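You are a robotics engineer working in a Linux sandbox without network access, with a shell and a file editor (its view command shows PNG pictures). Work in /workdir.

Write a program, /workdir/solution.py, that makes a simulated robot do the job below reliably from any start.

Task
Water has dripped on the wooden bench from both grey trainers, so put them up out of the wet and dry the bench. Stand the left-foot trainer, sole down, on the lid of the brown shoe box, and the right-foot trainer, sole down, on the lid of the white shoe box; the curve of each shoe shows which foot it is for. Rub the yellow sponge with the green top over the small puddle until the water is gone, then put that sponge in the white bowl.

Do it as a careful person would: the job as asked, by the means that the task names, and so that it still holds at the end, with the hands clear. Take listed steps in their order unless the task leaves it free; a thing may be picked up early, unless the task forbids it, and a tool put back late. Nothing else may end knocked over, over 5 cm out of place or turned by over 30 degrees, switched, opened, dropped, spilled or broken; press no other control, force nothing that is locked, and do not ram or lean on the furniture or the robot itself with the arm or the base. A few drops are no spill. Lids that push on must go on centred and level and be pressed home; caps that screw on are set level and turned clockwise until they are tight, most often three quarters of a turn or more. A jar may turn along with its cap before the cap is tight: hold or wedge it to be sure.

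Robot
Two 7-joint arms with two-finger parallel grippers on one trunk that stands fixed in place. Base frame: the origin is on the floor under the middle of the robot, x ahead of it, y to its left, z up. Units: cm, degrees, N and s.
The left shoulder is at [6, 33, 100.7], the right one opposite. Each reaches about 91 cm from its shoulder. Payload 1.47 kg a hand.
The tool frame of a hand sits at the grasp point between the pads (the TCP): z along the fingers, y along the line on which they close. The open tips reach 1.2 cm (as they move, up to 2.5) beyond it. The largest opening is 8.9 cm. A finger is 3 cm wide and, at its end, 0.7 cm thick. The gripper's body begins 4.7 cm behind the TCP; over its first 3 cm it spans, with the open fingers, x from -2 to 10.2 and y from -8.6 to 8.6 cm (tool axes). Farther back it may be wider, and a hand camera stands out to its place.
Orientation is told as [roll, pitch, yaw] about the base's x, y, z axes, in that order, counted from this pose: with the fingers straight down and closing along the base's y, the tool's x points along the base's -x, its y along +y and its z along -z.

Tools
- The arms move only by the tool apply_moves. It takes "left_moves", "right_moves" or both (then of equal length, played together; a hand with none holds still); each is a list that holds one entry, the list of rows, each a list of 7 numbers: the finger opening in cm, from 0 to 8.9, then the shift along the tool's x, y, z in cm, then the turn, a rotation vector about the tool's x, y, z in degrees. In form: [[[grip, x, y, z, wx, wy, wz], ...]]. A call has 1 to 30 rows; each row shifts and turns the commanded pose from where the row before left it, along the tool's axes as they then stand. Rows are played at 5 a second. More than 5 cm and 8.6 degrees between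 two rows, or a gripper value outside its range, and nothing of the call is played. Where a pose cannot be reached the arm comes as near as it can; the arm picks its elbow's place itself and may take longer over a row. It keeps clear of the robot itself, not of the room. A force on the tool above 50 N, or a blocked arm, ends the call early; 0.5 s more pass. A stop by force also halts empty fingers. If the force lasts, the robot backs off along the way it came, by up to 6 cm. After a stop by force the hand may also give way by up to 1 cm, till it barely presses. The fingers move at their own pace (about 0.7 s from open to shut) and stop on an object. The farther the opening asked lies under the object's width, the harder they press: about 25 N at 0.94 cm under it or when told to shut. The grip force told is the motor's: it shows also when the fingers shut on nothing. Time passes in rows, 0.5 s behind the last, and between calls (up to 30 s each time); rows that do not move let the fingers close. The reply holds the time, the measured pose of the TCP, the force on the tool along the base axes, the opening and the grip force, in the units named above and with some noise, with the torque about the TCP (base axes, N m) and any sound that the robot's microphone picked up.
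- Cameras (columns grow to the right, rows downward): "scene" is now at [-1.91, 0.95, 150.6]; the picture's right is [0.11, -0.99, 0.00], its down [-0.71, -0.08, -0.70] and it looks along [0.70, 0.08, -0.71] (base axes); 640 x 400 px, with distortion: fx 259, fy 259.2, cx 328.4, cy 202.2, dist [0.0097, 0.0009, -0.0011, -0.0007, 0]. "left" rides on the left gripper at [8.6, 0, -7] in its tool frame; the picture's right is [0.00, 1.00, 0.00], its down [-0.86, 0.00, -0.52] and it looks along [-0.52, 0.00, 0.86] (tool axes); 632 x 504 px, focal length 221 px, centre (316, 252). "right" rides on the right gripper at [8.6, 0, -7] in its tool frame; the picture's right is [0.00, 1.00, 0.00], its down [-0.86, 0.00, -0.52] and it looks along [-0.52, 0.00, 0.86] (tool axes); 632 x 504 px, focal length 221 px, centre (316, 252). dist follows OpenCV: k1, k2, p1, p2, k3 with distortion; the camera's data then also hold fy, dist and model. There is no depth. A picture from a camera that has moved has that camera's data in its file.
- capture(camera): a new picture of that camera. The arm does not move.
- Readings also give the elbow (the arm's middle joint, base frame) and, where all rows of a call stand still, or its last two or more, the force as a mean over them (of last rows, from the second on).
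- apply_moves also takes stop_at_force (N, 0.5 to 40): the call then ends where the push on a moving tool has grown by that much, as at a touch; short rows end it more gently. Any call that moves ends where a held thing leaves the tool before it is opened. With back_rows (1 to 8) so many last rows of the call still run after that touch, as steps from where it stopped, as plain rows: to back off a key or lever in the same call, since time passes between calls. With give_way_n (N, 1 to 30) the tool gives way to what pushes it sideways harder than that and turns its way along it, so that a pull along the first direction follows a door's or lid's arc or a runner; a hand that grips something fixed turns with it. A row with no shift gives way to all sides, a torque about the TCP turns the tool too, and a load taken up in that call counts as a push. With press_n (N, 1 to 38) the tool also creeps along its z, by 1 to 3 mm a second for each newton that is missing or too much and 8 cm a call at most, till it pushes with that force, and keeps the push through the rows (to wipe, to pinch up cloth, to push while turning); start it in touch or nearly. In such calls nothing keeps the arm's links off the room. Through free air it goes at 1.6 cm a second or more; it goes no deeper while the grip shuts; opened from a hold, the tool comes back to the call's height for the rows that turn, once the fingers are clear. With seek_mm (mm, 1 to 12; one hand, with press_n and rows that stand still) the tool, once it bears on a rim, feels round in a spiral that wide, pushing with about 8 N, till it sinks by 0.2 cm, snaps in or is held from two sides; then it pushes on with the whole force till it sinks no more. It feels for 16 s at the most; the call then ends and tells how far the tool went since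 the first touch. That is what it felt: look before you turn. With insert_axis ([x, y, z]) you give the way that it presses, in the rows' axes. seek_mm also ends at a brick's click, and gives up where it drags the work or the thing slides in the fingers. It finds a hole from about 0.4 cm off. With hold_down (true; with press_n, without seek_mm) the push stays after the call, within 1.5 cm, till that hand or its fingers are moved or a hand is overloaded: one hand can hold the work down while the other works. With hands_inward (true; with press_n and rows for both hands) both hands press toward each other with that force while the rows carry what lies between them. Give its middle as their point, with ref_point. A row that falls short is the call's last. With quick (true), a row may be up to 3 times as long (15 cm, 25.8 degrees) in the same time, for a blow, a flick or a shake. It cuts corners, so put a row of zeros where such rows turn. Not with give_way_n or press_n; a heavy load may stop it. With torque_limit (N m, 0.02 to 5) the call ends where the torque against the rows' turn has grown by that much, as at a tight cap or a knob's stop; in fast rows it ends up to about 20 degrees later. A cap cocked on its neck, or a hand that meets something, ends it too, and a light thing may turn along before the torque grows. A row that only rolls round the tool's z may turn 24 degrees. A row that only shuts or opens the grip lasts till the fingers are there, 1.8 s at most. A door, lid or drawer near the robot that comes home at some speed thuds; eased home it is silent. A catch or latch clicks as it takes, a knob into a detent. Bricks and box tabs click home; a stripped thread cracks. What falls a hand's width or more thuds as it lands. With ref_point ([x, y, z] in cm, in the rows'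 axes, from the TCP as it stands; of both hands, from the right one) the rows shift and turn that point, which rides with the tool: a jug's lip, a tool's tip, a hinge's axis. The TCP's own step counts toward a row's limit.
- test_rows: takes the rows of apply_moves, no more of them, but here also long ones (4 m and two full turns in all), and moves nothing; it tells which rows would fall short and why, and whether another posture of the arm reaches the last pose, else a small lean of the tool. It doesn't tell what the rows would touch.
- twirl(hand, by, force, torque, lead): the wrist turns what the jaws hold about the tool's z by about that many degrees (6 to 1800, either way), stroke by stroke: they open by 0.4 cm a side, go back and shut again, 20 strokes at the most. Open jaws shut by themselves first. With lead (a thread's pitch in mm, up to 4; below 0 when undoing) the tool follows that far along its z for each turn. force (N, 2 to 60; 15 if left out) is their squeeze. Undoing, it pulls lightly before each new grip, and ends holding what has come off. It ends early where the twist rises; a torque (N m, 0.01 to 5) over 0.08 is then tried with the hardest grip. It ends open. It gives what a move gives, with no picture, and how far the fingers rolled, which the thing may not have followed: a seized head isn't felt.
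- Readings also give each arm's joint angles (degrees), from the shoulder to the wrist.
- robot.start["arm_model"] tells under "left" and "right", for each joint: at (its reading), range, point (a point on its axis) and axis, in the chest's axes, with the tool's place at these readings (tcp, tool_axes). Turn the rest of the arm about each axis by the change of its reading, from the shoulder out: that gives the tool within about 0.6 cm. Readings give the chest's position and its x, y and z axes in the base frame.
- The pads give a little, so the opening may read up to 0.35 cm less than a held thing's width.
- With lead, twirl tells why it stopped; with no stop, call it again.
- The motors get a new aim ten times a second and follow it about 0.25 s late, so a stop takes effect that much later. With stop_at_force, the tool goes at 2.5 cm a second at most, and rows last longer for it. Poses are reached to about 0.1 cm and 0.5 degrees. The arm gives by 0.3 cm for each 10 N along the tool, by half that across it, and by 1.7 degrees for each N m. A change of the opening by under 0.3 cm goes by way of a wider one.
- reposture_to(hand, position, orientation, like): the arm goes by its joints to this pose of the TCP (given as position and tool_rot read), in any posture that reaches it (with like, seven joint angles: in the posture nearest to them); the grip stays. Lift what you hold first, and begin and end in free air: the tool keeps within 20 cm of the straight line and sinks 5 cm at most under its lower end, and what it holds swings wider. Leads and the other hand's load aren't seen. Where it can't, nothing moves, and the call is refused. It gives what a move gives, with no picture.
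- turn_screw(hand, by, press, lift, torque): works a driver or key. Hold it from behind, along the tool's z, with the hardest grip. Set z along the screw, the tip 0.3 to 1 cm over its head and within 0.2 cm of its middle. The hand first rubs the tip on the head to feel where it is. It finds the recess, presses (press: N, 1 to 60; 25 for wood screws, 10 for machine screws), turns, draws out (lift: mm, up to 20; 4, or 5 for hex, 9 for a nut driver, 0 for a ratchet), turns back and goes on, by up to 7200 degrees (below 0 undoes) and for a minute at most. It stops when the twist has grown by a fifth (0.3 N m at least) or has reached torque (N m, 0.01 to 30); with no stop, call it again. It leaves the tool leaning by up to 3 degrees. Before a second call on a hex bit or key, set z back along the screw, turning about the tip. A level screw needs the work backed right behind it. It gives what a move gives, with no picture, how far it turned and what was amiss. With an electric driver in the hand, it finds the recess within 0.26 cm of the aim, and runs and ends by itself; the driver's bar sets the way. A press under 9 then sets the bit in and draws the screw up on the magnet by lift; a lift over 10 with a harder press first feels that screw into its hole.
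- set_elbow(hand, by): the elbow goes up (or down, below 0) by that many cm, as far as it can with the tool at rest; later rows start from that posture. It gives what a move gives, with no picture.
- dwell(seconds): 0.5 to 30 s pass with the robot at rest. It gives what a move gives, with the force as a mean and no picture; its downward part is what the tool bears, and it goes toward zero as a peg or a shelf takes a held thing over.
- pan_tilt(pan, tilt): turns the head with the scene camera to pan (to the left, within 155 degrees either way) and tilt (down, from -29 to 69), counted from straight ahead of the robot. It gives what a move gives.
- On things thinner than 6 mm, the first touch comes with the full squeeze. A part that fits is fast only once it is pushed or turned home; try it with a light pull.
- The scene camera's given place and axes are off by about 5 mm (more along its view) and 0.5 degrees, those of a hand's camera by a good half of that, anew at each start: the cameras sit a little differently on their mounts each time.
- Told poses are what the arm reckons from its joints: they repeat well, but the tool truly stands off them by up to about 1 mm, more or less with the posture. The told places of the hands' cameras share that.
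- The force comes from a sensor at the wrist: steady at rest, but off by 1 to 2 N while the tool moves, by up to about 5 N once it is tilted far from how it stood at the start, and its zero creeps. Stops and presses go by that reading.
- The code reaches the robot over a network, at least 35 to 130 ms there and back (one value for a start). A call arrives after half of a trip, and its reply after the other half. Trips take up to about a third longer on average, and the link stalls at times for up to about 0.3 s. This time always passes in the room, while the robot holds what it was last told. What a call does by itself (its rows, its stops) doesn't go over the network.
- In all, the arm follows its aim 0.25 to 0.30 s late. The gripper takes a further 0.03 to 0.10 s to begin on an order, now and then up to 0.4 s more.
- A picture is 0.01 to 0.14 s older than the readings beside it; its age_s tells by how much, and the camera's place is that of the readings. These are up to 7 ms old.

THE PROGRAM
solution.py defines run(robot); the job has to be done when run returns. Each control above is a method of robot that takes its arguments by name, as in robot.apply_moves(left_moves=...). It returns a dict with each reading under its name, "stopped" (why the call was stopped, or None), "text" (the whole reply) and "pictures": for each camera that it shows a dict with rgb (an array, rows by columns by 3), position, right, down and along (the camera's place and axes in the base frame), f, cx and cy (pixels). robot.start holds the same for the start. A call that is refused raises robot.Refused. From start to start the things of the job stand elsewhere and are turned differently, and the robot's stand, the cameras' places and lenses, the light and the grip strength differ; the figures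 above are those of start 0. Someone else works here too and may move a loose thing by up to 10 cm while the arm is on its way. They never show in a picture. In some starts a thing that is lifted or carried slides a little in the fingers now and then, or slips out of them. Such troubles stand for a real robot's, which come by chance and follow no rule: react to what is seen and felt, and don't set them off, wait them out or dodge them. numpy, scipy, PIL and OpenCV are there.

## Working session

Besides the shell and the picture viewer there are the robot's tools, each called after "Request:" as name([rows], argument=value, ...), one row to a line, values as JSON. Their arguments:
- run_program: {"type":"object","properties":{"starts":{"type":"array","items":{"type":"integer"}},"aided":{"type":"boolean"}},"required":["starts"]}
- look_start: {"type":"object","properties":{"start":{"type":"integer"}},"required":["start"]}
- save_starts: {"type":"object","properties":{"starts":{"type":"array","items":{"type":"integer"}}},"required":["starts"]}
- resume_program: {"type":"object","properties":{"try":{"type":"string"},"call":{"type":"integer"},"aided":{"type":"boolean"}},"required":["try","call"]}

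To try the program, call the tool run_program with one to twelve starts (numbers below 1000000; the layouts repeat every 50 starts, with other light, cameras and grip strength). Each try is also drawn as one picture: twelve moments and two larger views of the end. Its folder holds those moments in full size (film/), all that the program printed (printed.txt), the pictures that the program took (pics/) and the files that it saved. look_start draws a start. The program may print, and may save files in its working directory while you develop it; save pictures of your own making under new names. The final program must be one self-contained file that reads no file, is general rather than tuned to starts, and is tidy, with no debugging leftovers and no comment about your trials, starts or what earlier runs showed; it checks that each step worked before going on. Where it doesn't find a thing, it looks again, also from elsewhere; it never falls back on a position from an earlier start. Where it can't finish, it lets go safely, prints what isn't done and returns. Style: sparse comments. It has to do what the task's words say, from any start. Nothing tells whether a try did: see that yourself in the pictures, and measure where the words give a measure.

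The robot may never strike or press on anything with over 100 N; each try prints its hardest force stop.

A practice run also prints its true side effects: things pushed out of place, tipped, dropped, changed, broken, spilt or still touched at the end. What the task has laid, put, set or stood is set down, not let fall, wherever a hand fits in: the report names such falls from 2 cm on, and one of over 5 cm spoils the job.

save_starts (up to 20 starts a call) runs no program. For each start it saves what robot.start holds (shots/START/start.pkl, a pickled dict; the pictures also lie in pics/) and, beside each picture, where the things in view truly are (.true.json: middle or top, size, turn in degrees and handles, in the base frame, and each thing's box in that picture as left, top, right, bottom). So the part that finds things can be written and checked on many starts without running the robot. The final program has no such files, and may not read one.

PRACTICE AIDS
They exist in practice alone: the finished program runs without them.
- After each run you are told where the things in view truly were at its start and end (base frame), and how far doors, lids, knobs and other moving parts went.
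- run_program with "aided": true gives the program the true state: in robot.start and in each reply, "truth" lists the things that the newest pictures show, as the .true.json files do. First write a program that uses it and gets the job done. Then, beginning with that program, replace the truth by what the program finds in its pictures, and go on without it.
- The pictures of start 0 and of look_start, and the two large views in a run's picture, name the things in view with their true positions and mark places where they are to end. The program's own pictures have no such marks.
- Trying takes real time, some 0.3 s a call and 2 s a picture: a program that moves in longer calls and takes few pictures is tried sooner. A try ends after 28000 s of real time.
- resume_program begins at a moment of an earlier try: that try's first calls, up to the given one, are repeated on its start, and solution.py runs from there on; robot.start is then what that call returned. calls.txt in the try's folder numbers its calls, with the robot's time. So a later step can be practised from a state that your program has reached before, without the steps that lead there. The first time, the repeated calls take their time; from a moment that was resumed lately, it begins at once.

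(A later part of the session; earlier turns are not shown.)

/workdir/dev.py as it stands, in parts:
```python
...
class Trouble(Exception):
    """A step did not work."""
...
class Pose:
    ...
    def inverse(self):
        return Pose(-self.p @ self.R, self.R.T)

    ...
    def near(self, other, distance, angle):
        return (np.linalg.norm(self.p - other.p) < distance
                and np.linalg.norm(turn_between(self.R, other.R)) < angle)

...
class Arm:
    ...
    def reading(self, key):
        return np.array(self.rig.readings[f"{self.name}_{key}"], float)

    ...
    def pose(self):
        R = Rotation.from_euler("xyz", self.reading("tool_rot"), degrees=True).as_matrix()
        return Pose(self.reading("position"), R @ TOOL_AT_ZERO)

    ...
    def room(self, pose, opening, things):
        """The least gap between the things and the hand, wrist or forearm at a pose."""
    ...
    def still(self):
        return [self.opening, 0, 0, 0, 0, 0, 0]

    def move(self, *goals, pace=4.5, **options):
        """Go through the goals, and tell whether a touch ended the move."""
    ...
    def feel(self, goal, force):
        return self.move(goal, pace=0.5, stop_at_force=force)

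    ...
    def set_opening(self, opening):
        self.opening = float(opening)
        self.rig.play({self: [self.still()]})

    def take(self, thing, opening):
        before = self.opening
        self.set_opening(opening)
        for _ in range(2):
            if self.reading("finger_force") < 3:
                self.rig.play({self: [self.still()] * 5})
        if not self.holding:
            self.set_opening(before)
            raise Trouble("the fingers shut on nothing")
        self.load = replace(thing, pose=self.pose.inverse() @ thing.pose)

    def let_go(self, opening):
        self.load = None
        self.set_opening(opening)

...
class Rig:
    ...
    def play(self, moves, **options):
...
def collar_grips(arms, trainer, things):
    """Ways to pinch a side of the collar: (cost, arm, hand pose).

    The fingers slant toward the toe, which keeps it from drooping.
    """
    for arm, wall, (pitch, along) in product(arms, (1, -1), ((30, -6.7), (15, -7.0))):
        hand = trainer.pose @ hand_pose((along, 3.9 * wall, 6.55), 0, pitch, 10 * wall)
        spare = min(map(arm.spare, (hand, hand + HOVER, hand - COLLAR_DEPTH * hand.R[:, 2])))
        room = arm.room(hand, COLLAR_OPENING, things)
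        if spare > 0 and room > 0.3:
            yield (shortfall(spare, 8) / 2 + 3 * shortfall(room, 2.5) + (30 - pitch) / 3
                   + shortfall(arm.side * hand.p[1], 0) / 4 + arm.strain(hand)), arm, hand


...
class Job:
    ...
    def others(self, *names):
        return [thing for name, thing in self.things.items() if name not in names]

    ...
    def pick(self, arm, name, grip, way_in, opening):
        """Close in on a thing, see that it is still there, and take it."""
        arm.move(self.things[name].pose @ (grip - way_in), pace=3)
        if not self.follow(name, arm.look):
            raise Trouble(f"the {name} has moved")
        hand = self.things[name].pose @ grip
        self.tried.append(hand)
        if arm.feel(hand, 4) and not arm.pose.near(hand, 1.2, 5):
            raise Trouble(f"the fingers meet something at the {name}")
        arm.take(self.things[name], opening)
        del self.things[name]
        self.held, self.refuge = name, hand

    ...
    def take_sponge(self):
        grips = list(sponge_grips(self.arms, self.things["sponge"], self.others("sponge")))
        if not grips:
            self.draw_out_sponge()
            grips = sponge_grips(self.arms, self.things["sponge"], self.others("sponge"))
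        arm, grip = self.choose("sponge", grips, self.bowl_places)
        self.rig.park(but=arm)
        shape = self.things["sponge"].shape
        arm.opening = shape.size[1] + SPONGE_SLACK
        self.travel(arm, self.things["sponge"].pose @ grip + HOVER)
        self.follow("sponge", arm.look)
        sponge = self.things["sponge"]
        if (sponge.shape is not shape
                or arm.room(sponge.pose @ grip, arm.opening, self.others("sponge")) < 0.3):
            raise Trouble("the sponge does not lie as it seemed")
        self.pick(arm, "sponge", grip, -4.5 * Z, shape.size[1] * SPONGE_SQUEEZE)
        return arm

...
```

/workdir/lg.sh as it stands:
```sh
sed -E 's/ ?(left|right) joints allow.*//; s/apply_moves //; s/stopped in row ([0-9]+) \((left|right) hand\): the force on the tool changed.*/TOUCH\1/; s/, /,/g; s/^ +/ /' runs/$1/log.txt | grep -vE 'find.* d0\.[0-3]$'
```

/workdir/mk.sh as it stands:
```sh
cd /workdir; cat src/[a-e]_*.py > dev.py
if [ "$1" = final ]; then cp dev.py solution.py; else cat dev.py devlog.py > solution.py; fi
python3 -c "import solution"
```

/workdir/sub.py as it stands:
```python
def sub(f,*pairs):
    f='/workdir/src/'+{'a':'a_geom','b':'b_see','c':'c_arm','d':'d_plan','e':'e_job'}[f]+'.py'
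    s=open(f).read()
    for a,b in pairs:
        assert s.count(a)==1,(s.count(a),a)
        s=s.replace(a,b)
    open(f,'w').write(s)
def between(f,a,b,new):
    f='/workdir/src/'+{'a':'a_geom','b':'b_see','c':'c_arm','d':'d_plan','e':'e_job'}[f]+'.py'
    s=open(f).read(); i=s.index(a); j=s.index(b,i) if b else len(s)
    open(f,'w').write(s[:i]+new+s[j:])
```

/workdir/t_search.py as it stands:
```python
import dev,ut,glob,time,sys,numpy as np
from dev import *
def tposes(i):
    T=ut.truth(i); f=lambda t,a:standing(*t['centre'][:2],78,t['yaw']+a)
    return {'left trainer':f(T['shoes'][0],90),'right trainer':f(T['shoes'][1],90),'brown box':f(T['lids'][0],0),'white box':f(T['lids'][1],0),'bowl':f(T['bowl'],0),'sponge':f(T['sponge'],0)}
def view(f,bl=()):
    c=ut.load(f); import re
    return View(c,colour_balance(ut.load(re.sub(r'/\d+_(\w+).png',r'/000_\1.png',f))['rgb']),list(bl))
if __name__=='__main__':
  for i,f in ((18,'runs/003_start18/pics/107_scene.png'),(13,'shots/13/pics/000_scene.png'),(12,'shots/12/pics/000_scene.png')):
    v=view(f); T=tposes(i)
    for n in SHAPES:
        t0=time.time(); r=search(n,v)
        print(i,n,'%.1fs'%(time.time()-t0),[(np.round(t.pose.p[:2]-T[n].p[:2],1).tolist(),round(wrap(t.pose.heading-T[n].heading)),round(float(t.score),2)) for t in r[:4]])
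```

```bash
cd /workdir && python3 - <<'E'
from sub import *
between('c','    def take(','    def let_go','''    def take(self, thing, opening):
        """Shut the fingers gently on the thing."""
        steps = np.linspace(self.opening, opening, int((self.opening - opening) / 0.45) + 1)
        self.opening = float(opening)
        rows = [[step, 0, 0, 0, 0, 0, 0] for step in steps[1:].tolist()]
        self.rig.play({self: rows + [self.still()] * 2})
        if self.reading("finger_force") < 3:
            self.rig.play({self: [self.still()] * 8})
        if not self.holding:
            raise Trouble("the fingers shut on nothing")
        self.load = replace(thing, pose=self.pose.inverse() @ thing.pose)

''')
sub('e',('''        hand = self.things[name].pose @ grip
        self.tried.append(hand)
        if arm.feel(hand, 4) and not arm.pose.near(hand, 1.2, 5):
            raise Trouble(f"the fingers meet something at the {name}")
        arm.take(self.things[name], opening)
''','''        hand, outset, wide = self.things[name].pose @ grip, arm.pose, arm.opening
        self.tried.append(hand)
        try:
            if arm.feel(hand, 4) and not arm.pose.near(hand, 1.2, 5):
                raise Trouble(f"the fingers meet something at the {name}")
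            arm.take(self.things[name], opening)
        except Trouble:
            arm.set_opening(wide)
            arm.move(outset, pace=2)
            raise
'''))
E
sh mk.sh; grep -E "find .* d([3-9]|[0-9][0-9])\.[0-9]" runs/01[234579]*/log.txt | cut -c6-120
```

```text
012_start50/log.txt:    find sponge  (63.3 7.3 78.0 h90 t0) s0.93 v1.00 d6.9
012_start54/log.txt:    find white box  (81.8 -30.3 78.0 h86 t0) s1.04 v0.36 d3.3
013_start119/log.txt:    find sponge  (90.0 -3.2 79.6 h13 t0) s0.00 v0.00 d3.6
013_start52/log.txt:    find white box  (74.5 -11.0 78.0 h45 t0) s0.80 v0.66 d17.5
013_start52/log.txt:    find right trainer  (75.5 -14.0 90.0 h44 t0) s0.66 v1.00 d3.0
013_start52/log.txt:    find left trainer  (75.3 35.8 90.0 h-71 t0) s0.79 v1.00 d10.5
013_start52/log.txt:    find brown box  (75.5 35.6 78.0 h112 t0) s0.82 v0.61 d10.6
013_start52/log.txt:    find bowl  (85.2 13.4 78.0 h15 t0) s0.98 v0.65 d18.3
013_start53/log.txt:    find brown box  (82.6 18.9 78.0 h79 t0) s0.96 v0.84 d5.9
013_start55/log.txt:    find sponge  (65.5 -2.3 78.0 h97 t0) s0.92 v1.00 d6.9
013_start59/log.txt:    find sponge  (59.4 -5.4 78.0 h100 t0) s0.86 v1.00 d6.9
013_start61/log.txt:    find white box  (84.0 -22.4 78.0 h70 t0) s0.91 v0.51 d9.1
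013_start61/log.txt:    find brown box  (77.5 28.8 78.0 h94 t0) s0.88 v0.64 d3.0
013_start61/log.txt:    find bowl  (84.7 3.9 78.0 h18 t0) s0.89 v0.85 d7.0
013_start61/log.txt:    find sponge  (84.6 4.5 79.6 h18 t0) s0.00 v0.00 d3.0
013_start62/log.txt:    find brown box  (77.3 18.8 78.0 h80 t0) s0.96 v0.74 d5.4
013_start62/log.txt:    find sponge  (52.5 -10.8 78.0 h82 t0) s0.92 v1.00 d6.9
013_start63/log.txt:    find brown box  (75.2 19.9 78.0 h90 t0) s0.74 v0.65 d3.6
013_start63/log.txt:    find sponge  (49.7 -21.9 78.0 h97 t0) s0.78 v1.00 d6.7
013_start64/log.txt:    find sponge  (62.3 2.8 78.0 h119 t0) s0.84 v1.00 d6.8
013_start65/log.txt:    find white box  (79.5 -11.8 78.0 h41 t0) s0.75 v0.66 d16.2
013_start65/log.txt:    find bowl ANY (38.3 -74.4 78.0 h1 t0) s0.51 v0.91 d84.0
013_start65/log.txt:    find left trainer  (79.2 34.2 90.0 h-62 t0) s0.77 v1.00 d9.8
013_start65/log.txt:    find brown box  (79.3 35.1 78.0 h111 t0) s0.70 v0.59 d9.5
014_start102/log.txt:    find sponge  (75.3 -1.0 79.6 h16 t0) s0.00 v0.00 d3.1
014_start102/log.txt:    find bowl ANY (36.4 -75.4 78.0 h17 t0) s0.53 v1.00 d84.0
014_start102/log.txt:    find sponge  (70.0 -4.1 79.6 h155 t0) s0.69 v0.93 d5.1
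014_start102/log.txt:    find sponge  (70.5 -5.5 78.0 h155 t0) s0.75 v0.91 d3.0
014_start110/log.txt:    find bowl ANY (31.7 -72.4 78.0 h1 t0) s0.55 v0.83 d92.9
014_start112/log.txt:    find sponge  (53.6 -7.7 78.0 h81 t0) s0.97 v1.00 d6.8
014_start114/log.txt:    find sponge  (62.2 2.5 78.0 h120 t0) s0.93 v1.00 d6.8
014_start117/log.txt:    find sponge  (63.3 -3.0 78.0 h24 t0) s0.91 v1.00 d3.8
014_start118/log.txt:    find sponge  (57.2 -13.1 78.0 h67 t0) s0.99 v1.00 d3.8
015_start150/log.txt:    find sponge  (63.0 7.2 78.0 h90 t0) s0.92 v1.00 d6.9
015_start155/log.txt:    find sponge  (65.3 -2.8 78.0 h99 t0) s0.94 v1.00 d6.9
015_start159/log.txt:    find sponge  (62.1 -5.4 78.0 h98 t0) s1.01 v1.00 d3.9
015_start163/log.txt:    find sponge  (49.2 -22.4 78.0 h98 t0) s0.94 v1.00 d6.8
015_start169/log.txt:    find sponge  (50.0 -1.8 78.0 h107 t0) s0.83 v1.00 d18.6
015_start169/log.txt:    find sponge  (90.0 -3.6 79.6 h15 t0) s0.00 v0.00 d3.2
019_start200/log.txt:    find sponge  (63.7 7.3 78.0 h89 t0) s0.89 v1.00 d6.8
019_start205/log.txt:    find sponge  (62.7 2.8 78.0 h98 t0) s0.97 v1.00 d7.0
019_start209/log.txt:    find sponge  (62.2 -5.8 78.0 h98 t0) s0.95 v1.00 d4.0
019_start213/log.txt:    find sponge  (49.2 -22.5 78.0 h95 t0) s0.89 v1.00 d6.8
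019_start219/log.txt:    find right trainer  (44.2 -32.8 78.0 h-104 t0) s0.80 v1.00 d4.1
019_start219/log.txt:    find sponge  (90.1 -3.6 79.6 h15 t0) s0.00 v0.00 d3.2
```

```bash
cd /workdir && python3 - <<'E'
from sub import *
sub('e',('''        arm.move(self.things[name].pose @ (grip - way_in), pace=3)
''','''        if arm.room(self.things[name].pose @ grip, arm.opening, self.others(name)) < 0.2:
            raise Trouble(f"there is no room for the hand at the {name}")
        arm.move(self.things[name].pose @ (grip - way_in), pace=3)
'''),
('''        sponge = self.things["sponge"]
        if (sponge.shape is not shape
                or arm.room(sponge.pose @ grip, arm.opening, self.others("sponge")) < 0.3):
''','''        if self.things["sponge"].shape is not shape:
'''))
sub('d',("        if spare > 0 and room > 0.3:\n","        if spare > 0 and room > 0.6:\n"))
E
sh mk.sh; timeout 550 python3 dry.py '[0,1,2,3]' 2>&1 | grep -E "^[0-9]|Setback|Not done|room -|load -" | grep -B1 -E "Setback|Not done|room -|load -" | grep -v "^--" | cut -c1-140
```

```text
2 6 white box [ 54. -17.] h-95 
   l dry_bench/wipe spare 12.4 room 2.0 load -0.9 bend 24 -> [34. 11. 81.] h30 x1
   l dry_bench/wipe spare 12.5 room 2.0 load -0.9 bend 24 -> [34. -4. 81.] h30 x1
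```

Request:
run_program(starts=[202,203,211,212,214,216,217,218,250,256,258,269])

```text
start 202: the program ran to its end; ended at 152 s after 64 calls; force stops 0; side effects: none; picture: runs/020_start202/film.png
truly, at the start (base frame, cm): trainer middle [38.8, 36.4, 83.8], turned -9.0 degrees; box lid middle [72.0, 26.0, 88.2], turned -90.0 degrees; trainer middle [43.1, -44.6, 83.8], turned 161.0 degrees; box lid middle [72.0, -28.0, 88.2], turned -90.0 degrees; sponge middle [56.4, -11.8, 79.6]; serving bowl middle [75.0, -1.0, 82.0], turned -90.0 degrees
truly, at the end (base frame, cm): trainer middle [72.4, 26.0, 95.7], turned -180.0 degrees; box lid middle [72.0, 26.0, 88.1], turned -90.0 degrees; trainer middle [72.8, -28.1, 95.8], turned -1.0 degrees; box lid middle [72.0, -28.0, 88.2], turned -90.0 degrees; sponge middle [75.3, -1.0, 81.2]; serving bowl middle [75.0, -1.0, 82.0], turned -90.0 degrees
truly, parts that move: middle drawer of the bench slides from 0 (shut) to 360 (open) mm: 0 at the start, 0 to 0 on the way, 0 at the end; left drawer of the bench slides from 0 (shut) to 360 (open) mm: 0 at the start, 0 to 0 on the way, 0 at the end; spray bottle trigger turns from 0 (shut) to 20 (open) degrees: -0 at the start, -0 to -0 on the way, -0 at the end; right drawer of the bench slides from 0 (shut) to 360 (open) mm: 0 at the start, 0 to 0 on the way, 0 at the end
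Both trainers are up, the bench is dry and the sponge is in the bowl.

start 203: the program ran to its end; ended at 147 s after 64 calls; force stops 0; side effects: none; picture: runs/020_start203/film.png
truly, at the start (base frame, cm): trainer middle [47.0, 42.1, 83.8], turned 34.0 degrees; box lid middle [77.0, 21.0, 88.2], turned -90.0 degrees; trainer middle [48.1, -37.8, 83.8], turned -164.0 degrees; box lid middle [77.0, -33.0, 88.2], turned -90.0 degrees; sponge middle [63.1, -3.7, 79.6]; serving bowl middle [80.0, -6.0, 82.0], turned -90.0 degrees; shoelace middle [46.2, 43.5, 84.9]; shoelace middle [49.9, -42.7, 83.9]
truly, at the end (base frame, cm): trainer middle [76.8, 21.5, 95.7], turned -179.0 degrees; box lid middle [77.0, 21.0, 88.1], turned -90.0 degrees; trainer middle [76.5, -33.1, 95.9], turned -9.0 degrees; box lid middle [77.0, -33.0, 88.2], turned -90.0 degrees; sponge middle [79.6, -5.9, 81.2]; serving bowl middle [80.0, -6.0, 82.0], turned -90.0 degrees
truly, parts that move: left drawer of the bench slides from 0 (shut) to 360 (open) mm: 0 at the start, 0 to 0 on the way, 0 at the end; middle drawer of the bench slides from 0 (shut) to 360 (open) mm: 0 at the start, 0 to 0 on the way, 0 at the end; spray bottle trigger turns from 0 (shut) to 20 (open) degrees: -0 at the start, -0 to -0 on the way, -0 at the end; right drawer of the bench slides from 0 (shut) to 360 (open) mm: 0 at the start, 0 to 0 on the way, 0 at the end
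Both trainers are up, the bench is dry and the sponge is in the bowl.

start 211: the program ran to its end; ended at 156 s after 70 calls; force stops 0; side effects: none; picture: runs/020_start211/film.png
truly, at the start (base frame, cm): trainer middle [50.1, 35.0, 83.8], turned -26.0 degrees; box lid middle [77.0, 26.0, 88.2], turned -90.0 degrees; trainer middle [43.3, -47.7, 83.8], turned 170.0 degrees; box lid middle [77.0, -28.0, 88.2], turned -90.0 degrees; sponge middle [61.2, -3.9, 79.6]; serving bowl middle [80.0, -1.0, 82.0], turned -90.0 degrees; shoelace middle [50.9, 36.4, 84.9]
truly, at the end (base frame, cm): trainer middle [76.0, 26.3, 95.7], turned -179.0 degrees; box lid middle [76.9, 26.1, 88.1], turned -90.0 degrees; trainer middle [75.8, -28.7, 96.0], turned -5.0 degrees; box lid middle [77.0, -28.0, 88.2], turned -90.0 degrees; sponge middle [80.0, -0.9, 81.2]; serving bowl middle [80.0, -1.0, 82.0], turned -90.0 degrees
truly, parts that move: left drawer of the bench slides from 0 (shut) to 360 (open) mm: 0 at the start, 0 to 0 on the way, 0 at the end; middle drawer of the bench slides from 0 (shut) to 360 (open) mm: 0 at the start, 0 to 0 on the way, 0 at the end; spray bottle trigger turns from 0 (shut) to 20 (open) degrees: -0 at the start, -0 to -0 on the way, -0 at the end; right drawer of the bench slides from 0 (shut) to 360 (open) mm: 0 at the start, 0 to 0 on the way, 0 at the end
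Both trainers are up, the bench is dry and the sponge is in the bowl.

start 212: the program ran to its end; ended at 167 s after 73 calls; force stops 0; side effects: none; picture: runs/020_start212/film.png
truly, at the start (base frame, cm): trainer middle [39.5, 35.5, 83.8], turned 22.0 degrees; box lid middle [72.0, 21.0, 88.2], turned -90.0 degrees; trainer middle [42.1, -42.6, 83.8], turned -137.0 degrees; box lid middle [72.0, -33.0, 88.2], turned -90.0 degrees; sponge middle [59.6, -10.6, 79.6]; serving bowl middle [75.0, -6.0, 82.0], turned -90.0 degrees; shoelace middle [46.0, -46.2, 83.9]
truly, at the end (base frame, cm): trainer middle [72.1, 21.0, 95.7], turned -179.0 degrees; box lid middle [72.0, 21.0, 88.1], turned -90.0 degrees; trainer middle [72.5, -33.2, 95.8], turned -1.0 degrees; box lid middle [72.0, -33.0, 88.2], turned -90.0 degrees; sponge middle [74.9, -5.9, 81.2]; serving bowl middle [75.0, -6.0, 82.0], turned -90.0 degrees; nail brush middle [45.0, 65.0, 79.7], turned -90.0 degrees
truly, parts that move: left drawer of the bench slides from 0 (shut) to 360 (open) mm: 0 at the start, 0 to 0 on the way, 0 at the end; middle drawer of the bench slides from 0 (shut) to 360 (open) mm: 0 at the start, 0 to 0 on the way, 0 at the end; spray bottle trigger turns from 0 (shut) to 20 (open) degrees: -0 at the start, -0 to -0 on the way, -0 at the end; right drawer of the bench slides from 0 (shut) to 360 (open) mm: 0 at the start, 0 to 0 on the way, 0 at the end
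Both trainers are up, the bench is dry and the sponge is in the bowl.

start 214: the program ran to its end; ended at 171 s after 79 calls; force stops 0; side effects: none; picture: runs/020_start214/film.png
truly, at the start (base frame, cm): trainer middle [50.4, 36.9, 83.8], turned -12.0 degrees; box lid middle [82.0, 26.0, 88.2], turned -90.0 degrees; trainer middle [53.9, -34.2, 83.8], turned 180.0 degrees; box lid middle [82.0, -28.0, 88.2], turned -90.0 degrees; sponge middle [69.1, 2.6, 79.6]; serving bowl middle [85.0, -1.0, 82.0], turned -90.0 degrees; shoelace middle [50.8, 38.4, 84.9]
truly, at the end (base frame, cm): trainer middle [80.6, 26.2, 95.7], turned -165.0 degrees; box lid middle [82.0, 26.0, 88.1], turned -90.0 degrees; trainer middle [81.2, -28.0, 96.0], turned -16.0 degrees; box lid middle [82.0, -28.0, 88.2], turned -90.0 degrees; sponge middle [85.3, -1.6, 81.2]; serving bowl middle [85.0, -1.0, 82.0], turned -90.0 degrees
truly, parts that move: middle drawer of the bench slides from 0 (shut) to 360 (open) mm: 0 at the start, 0 to 0 on the way, 0 at the end; left drawer of the bench slides from 0 (shut) to 360 (open) mm: 0 at the start, 0 to 0 on the way, 0 at the end; spray bottle trigger turns from 0 (shut) to 20 (open) degrees: -0 at the start, -0 to -0 on the way, -0 at the end; right drawer of the bench slides from 0 (shut) to 360 (open) mm: 0 at the start, 0 to 0 on the way, 0 at the end
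Both trainers are up, the bench is dry and the sponge is in the bowl.

start 216: the program ran to its end; ended at 153 s after 70 calls; force stops 0; side effects: none; picture: runs/020_start216/film.png
truly, at the start (base frame, cm): trainer middle [55.8, 40.8, 83.8], turned -6.0 degrees; box lid middle [82.0, 31.0, 88.2], turned -90.0 degrees; trainer middle [56.1, -28.3, 83.8], turned -151.0 degrees; box lid middle [82.0, -23.0, 88.2], turned -90.0 degrees; sponge middle [66.5, 5.8, 79.6]; serving bowl middle [85.0, 4.0, 82.0], turned -90.0 degrees
truly, at the end (base frame, cm): trainer middle [82.1, 31.3, 95.7], turned -156.0 degrees; box lid middle [82.0, 31.0, 88.1], turned -90.0 degrees; trainer middle [81.3, -23.4, 95.8], turned -16.0 degrees; box lid middle [82.0, -23.0, 88.2], turned -90.0 degrees; sponge middle [85.3, 3.9, 81.2]; serving bowl middle [85.0, 4.0, 82.0], turned -90.0 degrees
truly, parts that move: left drawer of the bench slides from 0 (shut) to 360 (open) mm: 0 at the start, 0 to 0 on the way, 0 at the end; middle drawer of the bench slides from 0 (shut) to 360 (open) mm: 0 at the start, 0 to 0 on the way, 0 at the end; spray bottle trigger turns from 0 (shut) to 20 (open) degrees: -0 at the start, -0 to -0 on the way, -0 at the end; right drawer of the bench slides from 0 (shut) to 360 (open) mm: 0 at the start, 0 to 0 on the way, 0 at the end
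Both trainers are up, the bench is dry and the sponge is in the bowl.

start 217: the program ran to its end; ended at 141 s after 64 calls; force stops 0; side effects: none; picture: runs/020_start217/film.png
truly, at the start (base frame, cm): trainer middle [56.6, 25.2, 83.8], turned -28.0 degrees; box lid middle [82.0, 21.0, 88.2], turned -90.0 degrees; trainer middle [48.5, -43.5, 83.8], turned 159.0 degrees; box lid middle [82.0, -33.0, 88.2], turned -90.0 degrees; sponge middle [66.7, -1.0, 79.6]; serving bowl middle [85.0, -6.0, 82.0], turned -90.0 degrees; shoelace middle [57.4, 26.5, 84.9]; shoelace middle [47.1, -48.7, 83.7]
truly, at the end (base frame, cm): trainer middle [81.0, 21.1, 95.7], turned -164.0 degrees; box lid middle [82.0, 21.0, 88.1], turned -90.0 degrees; trainer middle [81.6, -33.3, 95.8], turned -22.0 degrees; box lid middle [82.0, -33.0, 88.2], turned -90.0 degrees; sponge middle [85.1, -6.2, 81.2]; serving bowl middle [85.0, -6.0, 82.0], turned -90.0 degrees
truly, parts that move: middle drawer of the bench slides from 0 (shut) to 360 (open) mm: 0 at the start, 0 to 0 on the way, 0 at the end; left drawer of the bench slides from 0 (shut) to 360 (open) mm: 0 at the start, 0 to 0 on the way, 0 at the end; spray bottle trigger turns from 0 (shut) to 20 (open) degrees: -0 at the start, -0 to -0 on the way, -0 at the end; right drawer of the bench slides from 0 (shut) to 360 (open) mm: 0 at the start, 0 to 0 on the way, 0 at the end
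Both trainers are up, the bench is dry and the sponge is in the bowl.

start 218: the program ran to its end; ended at 167 s after 74 calls; force stops 0; side effects: none; picture: runs/020_start218/film.png
truly, at the start (base frame, cm): trainer middle [48.9, 32.1, 83.8], turned 0.0 degrees; box lid middle [77.0, 26.0, 88.2], turned -90.0 degrees; trainer middle [46.9, -50.2, 83.8], turned -176.0 degrees; box lid middle [77.0, -28.0, 88.2], turned -90.0 degrees; sponge middle [61.2, -13.4, 79.6]; serving bowl middle [80.0, -1.0, 82.0], turned -90.0 degrees; shoelace middle [49.0, 33.8, 84.9]
truly, at the end (base frame, cm): trainer middle [75.9, 26.5, 95.7], turned -180.0 degrees; box lid middle [77.0, 26.0, 88.1], turned -90.0 degrees; trainer middle [75.5, -28.8, 95.9], turned -4.0 degrees; box lid middle [77.0, -28.0, 88.2], turned -90.0 degrees; sponge middle [80.0, -0.9, 81.2]; serving bowl middle [80.0, -1.0, 82.0], turned -90.0 degrees
truly, parts that move: middle drawer of the bench slides from 0 (shut) to 360 (open) mm: 0 at the start, 0 to 0 on the way, 0 at the end; left drawer of the bench slides from 0 (shut) to 360 (open) mm: 0 at the start, 0 to 0 on the way, 0 at the end; spray bottle trigger turns from 0 (shut) to 20 (open) degrees: -0 at the start, -0 to -0 on the way, -0 at the end; right drawer of the bench slides from 0 (shut) to 360 (open) mm: 0 at the start, 0 to 0 on the way, 0 at the end
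Both trainers are up, the bench is dry and the sponge is in the bowl.

start 250: the program ran to its end; ended at 173 s after 74 calls; force stops 0; side effects: none; picture: runs/020_start250/film.png
truly, at the start (base frame, cm): trainer middle [54.4, 46.4, 83.8], turned -2.0 degrees; box lid middle [82.0, 31.0, 88.2], turned -90.0 degrees; trainer middle [53.7, -34.5, 83.8], turned -166.0 degrees; box lid middle [82.0, -23.0, 88.2], turned -90.0 degrees; sponge middle [70.4, 7.2, 79.6]; serving bowl middle [85.0, 4.0, 82.0], turned -90.0 degrees; shoelace middle [55.3, -39.5, 83.9]
truly, at the end (base frame, cm): trainer middle [80.3, 30.9, 95.7], turned -164.0 degrees; box lid middle [82.0, 31.0, 88.1], turned -90.0 degrees; trainer middle [81.3, -22.8, 95.7], turned -15.0 degrees; box lid middle [82.0, -23.0, 88.1], turned -90.0 degrees; sponge middle [85.0, 3.8, 81.2]; serving bowl middle [85.0, 4.0, 82.0], turned -90.0 degrees
truly, parts that move: left drawer of the bench slides from 0 (shut) to 360 (open) mm: 0 at the start, 0 to 0 on the way, 0 at the end; middle drawer of the bench slides from 0 (shut) to 360 (open) mm: 0 at the start, 0 to 0 on the way, 0 at the end; spray bottle trigger turns from 0 (shut) to 20 (open) degrees: -0 at the start, -0 to -0 on the way, -0 at the end; right drawer of the bench slides from 0 (shut) to 360 (open) mm: 0 at the start, 0 to 0 on the way, 0 at the end
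Both trainers are up, the bench is dry and the sponge is in the bowl.

start 256: the program ran to its end; ended at 139 s after 64 calls; force stops 0; side effects: none; picture: runs/020_start256/film.png
truly, at the start (base frame, cm): trainer middle [32.6, 45.0, 83.8], turned -6.0 degrees; box lid middle [62.0, 31.0, 88.2], turned -90.0 degrees; trainer middle [31.8, -34.2, 83.8], turned 171.0 degrees; box lid middle [62.0, -23.0, 88.2], turned -90.0 degrees; sponge middle [45.5, 6.4, 79.6]; serving bowl middle [83.3, -1.2, 82.0], turned -97.0 degrees; shoelace middle [32.8, 46.6, 84.9]; shoelace middle [31.3, -39.4, 83.9]; shoe box middle [62.0, -23.0, 83.8], turned -90.0 degrees; shoe box middle [62.0, 31.0, 83.8], turned -90.0 degrees
truly, at the end (base frame, cm): trainer middle [60.7, 31.3, 95.7], turned 173.0 degrees; box lid middle [62.0, 31.0, 88.1], turned -90.0 degrees; trainer middle [62.1, -22.8, 96.0], turned 0.0 degrees; box lid middle [62.0, -23.1, 88.2], turned -90.0 degrees; sponge middle [82.7, -1.3, 81.2]; serving bowl middle [83.3, -1.2, 82.0], turned -97.0 degrees; nail brush middle [35.0, 75.0, 79.7], turned -90.0 degrees
truly, parts that move: left drawer of the bench slides from 0 (shut) to 360 (open) mm: 0 at the start, 0 to 0 on the way, 0 at the end; middle drawer of the bench slides from 0 (shut) to 360 (open) mm: 0 at the start, 0 to 0 on the way, 0 at the end; spray bottle trigger turns from 0 (shut) to 20 (open) degrees: -0 at the start, -0 to -0 on the way, -0 at the end; right drawer of the bench slides from 0 (shut) to 360 (open) mm: 0 at the start, 0 to 0 on the way, 0 at the end
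Both trainers are up, the bench is dry and the sponge is in the bowl.

start 258: the program ran to its end; ended at 142 s after 64 calls; force stops 0; side effects: none; picture: runs/020_start258/film.png
truly, at the start (base frame, cm): trainer middle [35.3, 43.8, 83.8], turned -13.0 degrees; box lid middle [62.0, 31.0, 88.2], turned -90.0 degrees; trainer middle [32.9, -35.6, 83.8], turned 171.0 degrees; box lid middle [62.0, -23.0, 88.2], turned -90.0 degrees; sponge middle [45.4, 10.4, 79.6]; serving bowl middle [87.8, 3.6, 82.0], turned 88.0 degrees; shoelace middle [32.4, -40.8, 83.9]; shoelace middle [35.8, 45.3, 84.9]; shoe box middle [62.0, -23.0, 83.8], turned -90.0 degrees
truly, at the end (base frame, cm): trainer middle [61.5, 31.0, 95.7], turned 177.0 degrees; box lid middle [62.0, 31.0, 88.1], turned -90.0 degrees; trainer middle [62.2, -23.5, 95.7], turned -1.0 degrees; box lid middle [62.0, -23.0, 88.1], turned -90.0 degrees; sponge middle [86.5, 3.7, 81.3]; serving bowl middle [87.8, 3.6, 82.0], turned 88.0 degrees; nail brush middle [35.0, 75.0, 79.7], turned -90.0 degrees
truly, parts that move: left drawer of the bench slides from 0 (shut) to 360 (open) mm: 0 at the start, 0 to 0 on the way, 0 at the end; middle drawer of the bench slides from 0 (shut) to 360 (open) mm: 0 at the start, 0 to 0 on the way, 0 at the end; spray bottle trigger turns from 0 (shut) to 20 (open) degrees: -0 at the start, -0 to -0 on the way, -0 at the end; right drawer of the bench slides from 0 (shut) to 360 (open) mm: 0 at the start, 0 to 0 on the way, 0 at the end
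Both trainers are up, the bench is dry and the sponge is in the bowl.

start 269: the program ran to its end; ended at 244 s after 94 calls; force stops 0; side effects: none; picture: runs/020_start269/film.png
truly, at the start (base frame, cm): trainer middle [38.1, 35.4, 83.8], turned 12.0 degrees; box lid middle [67.0, 26.0, 88.2], turned -90.0 degrees; trainer middle [40.0, -33.4, 83.8], turned -168.0 degrees; box lid middle [67.0, -28.0, 88.2], turned -90.0 degrees; sponge middle [68.8, -1.3, 79.6]; serving bowl middle [89.8, -3.5, 82.0], turned -7.0 degrees; shoelace middle [37.8, 37.0, 84.9]; shoelace middle [41.5, -38.4, 83.9]
truly, at the end (base frame, cm): trainer middle [67.4, 26.8, 95.7], turned -176.0 degrees; box lid middle [67.0, 26.0, 88.1], turned -90.0 degrees; trainer middle [66.1, -27.3, 95.9], turned 2.0 degrees; box lid middle [67.0, -28.0, 88.2], turned -90.0 degrees; sponge middle [87.5, -4.1, 81.8]; serving bowl middle [89.8, -3.5, 82.0], turned -7.0 degrees
truly, parts that move: middle drawer of the bench slides from 0 (shut) to 360 (open) mm: 0 at the start, 0 to 0 on the way, 0 at the end; left drawer of the bench slides from 0 (shut) to 360 (open) mm: 0 at the start, 0 to 0 on the way, 0 at the end; spray bottle trigger turns from 0 (shut) to 20 (open) degrees: -0 at the start, -0 to -0 on the way, -0 at the end; right drawer of the bench slides from 0 (shut) to 360 (open) mm: 0 at the start, 0 to 0 on the way, 0 at the end
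Setback: the right arm falls short.
Both trainers are up, the bench is dry and the sponge is in the bowl.
```

```bash
cd /workdir && sh lg.sh 020_start269 | cut -c1-160 | head -120
```

```text
#1 6.8s left n30 (29.8 51.3 119.3 h46 t0) F[0.2,-0.1,-0.4] o8.88/0.1 right n30 (29.8 -51.3 119.8 h-46 t0) F[0.1,0.1,0.1] o8.88/0.1 
#2 8.4s left n4 (29.0 56.0 120.0 h75 t0) F[-0.4,0.1,0.2] o8.88/0.0 right n4 (29.0 -56.0 119.9 h-75 t0) F[0.0,0.3,0.0] o8.88/0.0 
#3 9.6s pan_tilt 
#4 9.6s scene 
 find brown box ANY (66.9 26.7 78.0 h91 t0) s0.76 v1.00
 find white box ANY (67.1 -27.3 78.0 h90 t0) s0.95 v1.00
 find bowl ANY (89.7 -2.7 78.0 h16 t0) s0.94 v1.00
 find sponge ANY (69.0 -0.6 78.0 h105 t0) s0.94 v1.00
 find left trainer ANY (40.5 -32.6 78.0 h-77 t0) s0.92 v1.00
 find right trainer ANY (38.3 35.9 78.0 h101 t0) s0.82 v1.00
#5 15.1s left n12 (35.6 28.0 99.5 h95 t32) F[-0.1,0.5,0.4] o8.88/0.1 
#6 15.1s left 
#7 17.7s left n5 (37.7 24.4 91.0 h96 t31) F[0.1,0.0,-0.1] o4.99/0.1 
#8 17.7s left 
#9 22.3s left n17 (35.7 28.2 84.4 h98 t31) F[0.0,0.2,0.4] o4.99/0.1 
#10 27.6s left n13 (35.7 28.1 84.5 h98 t31) F[-0.3,-0.5,0.2] o1.2/27.7 
#11 30.1s left n9 (35.6 28.0 102.4 h98 t31) F[-0.6,0.2,-2.7] o1.2/27.1 
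#12 30.1s left 
 hold (38.8 35.6 96.5 h103 t8) -> (38.5 35.9 97.7 h104 t8) s0.64 v0.45
#13 36.3s left n26 (53.6 32.8 103.6 h-99 t34) F[-0.2,-0.1,-2.5] o1.03/28.0 
#14 36.3s left 
 hold (49.9 26.1 97.1 h-89 t0) -> (49.9 25.8 98.2 h-90 t3) s0.72 v0.44
 find brown box  (67.4 26.2 78.0 h90 t0) s0.94 v0.50 d0.7
#15 39.1s left n8 (71.4 32.7 99.9 h-100 t34) F[-0.2,0.2,-2.6] o1.03/28.1 
#16 39.1s scene 
#17 42.1s left n12 (71.4 32.8 96.3 h-100 t34) F[-0.5,-0.1,0.4] o1.03/28.0 TOUCH10
#18 43.4s left n1 (71.3 32.8 96.4 h-100 t34) F[0.4,-0.2,0.8] o4.99/0.0 
#19 46.7s left n13 (69.5 35.5 104.2 h-100 t34) F[-0.5,0.4,0.4] o4.99/0.0 
#20 53.0s left n28 (28.9 55.9 120.0 h75 t0) F[-0.2,0.3,0.2] o8.88/0.0 
#21 53.0s scene 
 find left trainer  (67.0 26.9 90.0 h-86 t0) s0.80 v0.83 d0.9
#22 57.0s right n12 (42.7 -25.9 99.6 h-84 t31) F[1.0,0.6,0.5] o8.88/0.0 
#23 57.0s right 
#24 59.0s right n5 (40.5 -22.6 90.9 h-84 t31) F[0.8,0.6,0.6] o4.99/0.1 
#25 59.0s right 
#26 63.3s right n16 (42.6 -26.0 84.5 h-84 t31) F[0.5,0.5,0.5] o4.99/0.1 
#27 67.5s right n13 (42.6 -26.0 84.6 h-84 t31) F[1.8,0.1,1.2] o1.0/21.4 
#28 70.0s right n9 (42.6 -25.9 102.5 h-84 t31) F[1.1,0.3,-2.3] o0.96/27.6 
#29 70.0s right 
 hold (39.6 -33.3 96.2 h-78 t3) -> (40.4 -33.9 95.6 h-77 t4) s0.56 v0.51
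#30 75.5s right n22 (45.9 -34.5 103.6 h81 t32) F[-0.3,0.2,-2.6] o0.84/27.9 
#31 75.5s right 
 hold (50.0 -28.0 96.9 h89 t1) -> (49.0 -27.0 95.6 h91 t1) s0.75 v0.54
 find white box  MISS
#32 78.1s right n7 (62.8 -34.4 100.1 h82 t33) F[0.1,0.0,-2.8] o0.84/27.8 
#33 78.1s scene 
#34 80.6s right n13 (62.8 -34.4 97.4 h82 t33) F[0.7,-0.1,-1.8] o0.84/27.9 TOUCH8
#35 81.9s right n1 (62.8 -34.4 97.4 h82 t33) F[0.2,-0.1,0.2] o5.04/0.0 
#36 85.5s right n13 (64.2 -37.1 105.3 h82 t32) F[0.5,-0.1,-0.2] o5.04/0.1 
#37 91.4s right n26 (28.9 -55.9 120.0 h-75 t0) F[0.4,0.0,0.1] o8.88/0.1 
#38 91.4s scene 
 find right trainer  (67.2 -27.2 90.0 h85 t0) s0.65 v1.00 d0.7
#39 98.7s left n26 (68.6 -0.4 96.5 h-76 t22) F[-0.7,0.0,0.5] o8.21/0.0 
#40 98.7s left 
#41 101.4s left n5 (68.7 -0.4 86.0 h-74 t22) F[-0.3,0.3,0.6] o8.21/0.1 
#42 101.4s left 
#43 105.0s left n11 (68.6 -0.2 81.5 h-74 t22) F[-0.1,0.2,0.2] o8.21/0.0 
#44 108.5s left n9 (68.6 -0.2 81.8 h-74 t22) F[-0.9,1.0,3.5] o4.56/7.1 
#45 113.5s left n21 (36.4 14.7 94.7 h0 t22) F[-0.6,-0.2,0.4] o4.51/5.5 
#46 113.5s left 
#47 113.5s scene 
 water 225 [40.  -1.1 78. ] of 183 [40.  -1.1 78. ]
#48 116.1s left n7 (36.4 -7.6 84.8 h-0 t22) F[-0.2,-0.6,-0.3] o4.51/5.8 
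#49 118.4s left n9 (36.5 -7.6 82.1 h-0 t22) F[-0.6,0.5,1.9] o4.51/6.1 TOUCH8
#50 125.1s left n30 (41.6 4.3 81.7 h-0 t22) F[-0.2,-3.3,4.5] o4.56/7.1 
#51 131.8s left n30 (36.7 -7.1 81.5 h0 t22) F[-0.1,3.2,5.1] o4.56/7.1 
#52 134.5s left n10 (36.4 14.4 94.5 h-0 t22) F[-0.1,-0.3,0.2] o4.51/5.6 
#53 134.5s left 
#54 134.5s scene 
 water 0  of 183 [40.  -1.1 78. ]
#55 138.7s left n15 (39.2 -1.0 85.8 h0 t22) F[-0.1,0.3,0.2] o4.51/5.6 
#56 141.5s left n11 (39.3 -1.1 82.0 h-0 t22) F[-0.5,0.1,2.7] o4.56/6.4 TOUCH11
#57 142.6s left n1 (39.3 -1.1 82.0 h-0 t22) F[-0.3,-0.2,0.0] o7.36/0.0 
#58 148.1s left n24 (29.1 56.1 120.0 h75 t0) F[-0.3,0.0,0.5] o8.83/0.1 
#59 148.1s scene 
#60 156.8s right n30 (39.6 -9.6 109.2 h141 t28) F[0.2,-0.3,0.2] o8.21/0.1 
#61 159.6s right n10 (41.6 -1.0 96.6 h-179 t33) F[0.2,-0.7,0.7] o8.21/0.1 
#62 159.6s right 
#63 162.4s right n5 (41.5 -0.9 86.1 h-179 t33) F[0.2,-0.8,0.6] o8.21/0.1 
#64 162.4s right 
#65 166.1s right n11 (41.5 -0.9 81.5 h-179 t33) F[0.0,-0.5,0.7] o8.21/0.0 
#66 170.1s right n9 (41.5 -0.8 81.7 h-179 t33) F[0.9,-1.2,4.9] o4.75/6.5 
#67 177.7s right n30 (65.6 -6.4 106.7 h8 t38) F[0.6,0.5,0.0] o4.72/4.7 
#68 177.7s right 
 find bowl  (89.9 -3.5 78.0 h17 t0) s0.94 v1.00 d0.4
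#69 180.5s right n9 (84.0 -4.5 92.8 h7 t38) F[0.3,1.3,0.4] o4.72/5.3  right hand out of reach,approached as far as the arm can: row 9 (row 9: joint 1 at its en
#70 180.5s right 
#71 182.6s right n15 (84.4 -4.7 91.0 h7 t38) F[0.5,0.3,0.5] o4.72/4.9  right hand out of reach,approached as far as the arm can: row 6 (row 6: joint 1 at its en
TROUBLE the right arm falls short
#72 190.1s right n30 (41.6 -0.9 100.6 h-179 t33) F[-0.6,-0.6,0.4] o4.72/5.3 
#73 191.7s right n4 (41.5 -0.9 85.5 h-179 t33) F[0.0,-0.6,0.2] o4.72/4.9 
#74 194.4s right n11 (41.6 -0.9 82.0 h-179 t33) F[0.1,-0.7,2.6] o4.72/5.5 TOUCH11
#75 195.8s right n1 (41.6 -0.9 81.9 h-179 t33) F[0.0,-0.5,0.5] o7.44/0.1 
#76 202.5s right n30 (34.1 -33.2 114.7 h31 t14) F[0.2,0.6,0.2] o8.88/0.1 
#77 206.2s right n15 (28.9 -56.1 120.2 h-75 t0) F[-0.1,0.2,0.0] o8.88/0.1 
#78 206.2s scene 
 find bowl  (89.5 -3.3 78.0 h17 t0) s0.99 v1.00 d0.5
#79 213.3s right n18 (37.4 -1.0 96.3 h1 t33) F[0.9,0.6,0.1] o8.21/0.1 
#80 213.3s right 
#81 215.9s right n5 (37.8 -0.9 86.1 h0 t33) F[0.7,0.6,0.4] o8.21/0.1 
#82 215.9s right 
#83 219.7s right n11 (37.7 -0.9 81.6 h0 t33) F[0.5,0.5,0.3] o8.21/0.0 
#84 222.4s right n9 (37.7 -0.8 81.7 h0 t33) F[-0.5,-0.2,4.1] o4.56/5.8 
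#85 227.0s right n15 (65.5 -11.7 106.8 h20 t32) F[0.6,0.3,0.2] o4.49/4.2 
#86 227.0s right 
#87 229.8s right n9 (83.5 -5.7 92.5 h20 t32) F[0.4,0.2,0.3] o4.49/4.5 
#88 229.8s right 
#89 233.8s right n15 (84.5 -5.3 86.0 h19 t32) F[0.6,0.4,0.2] o4.49/4.2 
#90 235.1s right n1 (84.5 -5.2 86.0 h19 t32) F[0.5,0.3,0.2] o7.4/0.0 
#91 239.0s right n12 (79.0 -7.0 106.9 h19 t32) F[0.7,0.6,0.3] o7.4/0.1 
#92 239.0s right 
 find sponge  (89.8 -3.4 79.6 h17 t0) s0.00 v0.00 d3.2
#93 243.8s right n19 (29.1 -56.0 120.2 h-75 t0) F[0.2,0.1,0.1] o8.88/0.0 
#94 243.8s scene 
 find bowl  (89.5 -3.2 78.0 h16 t0) s0.85 v1.00 d0.4
 find sponge  (89.5 -3.2 79.6 h16 t0) s0.00 v0.00 d0.4
```

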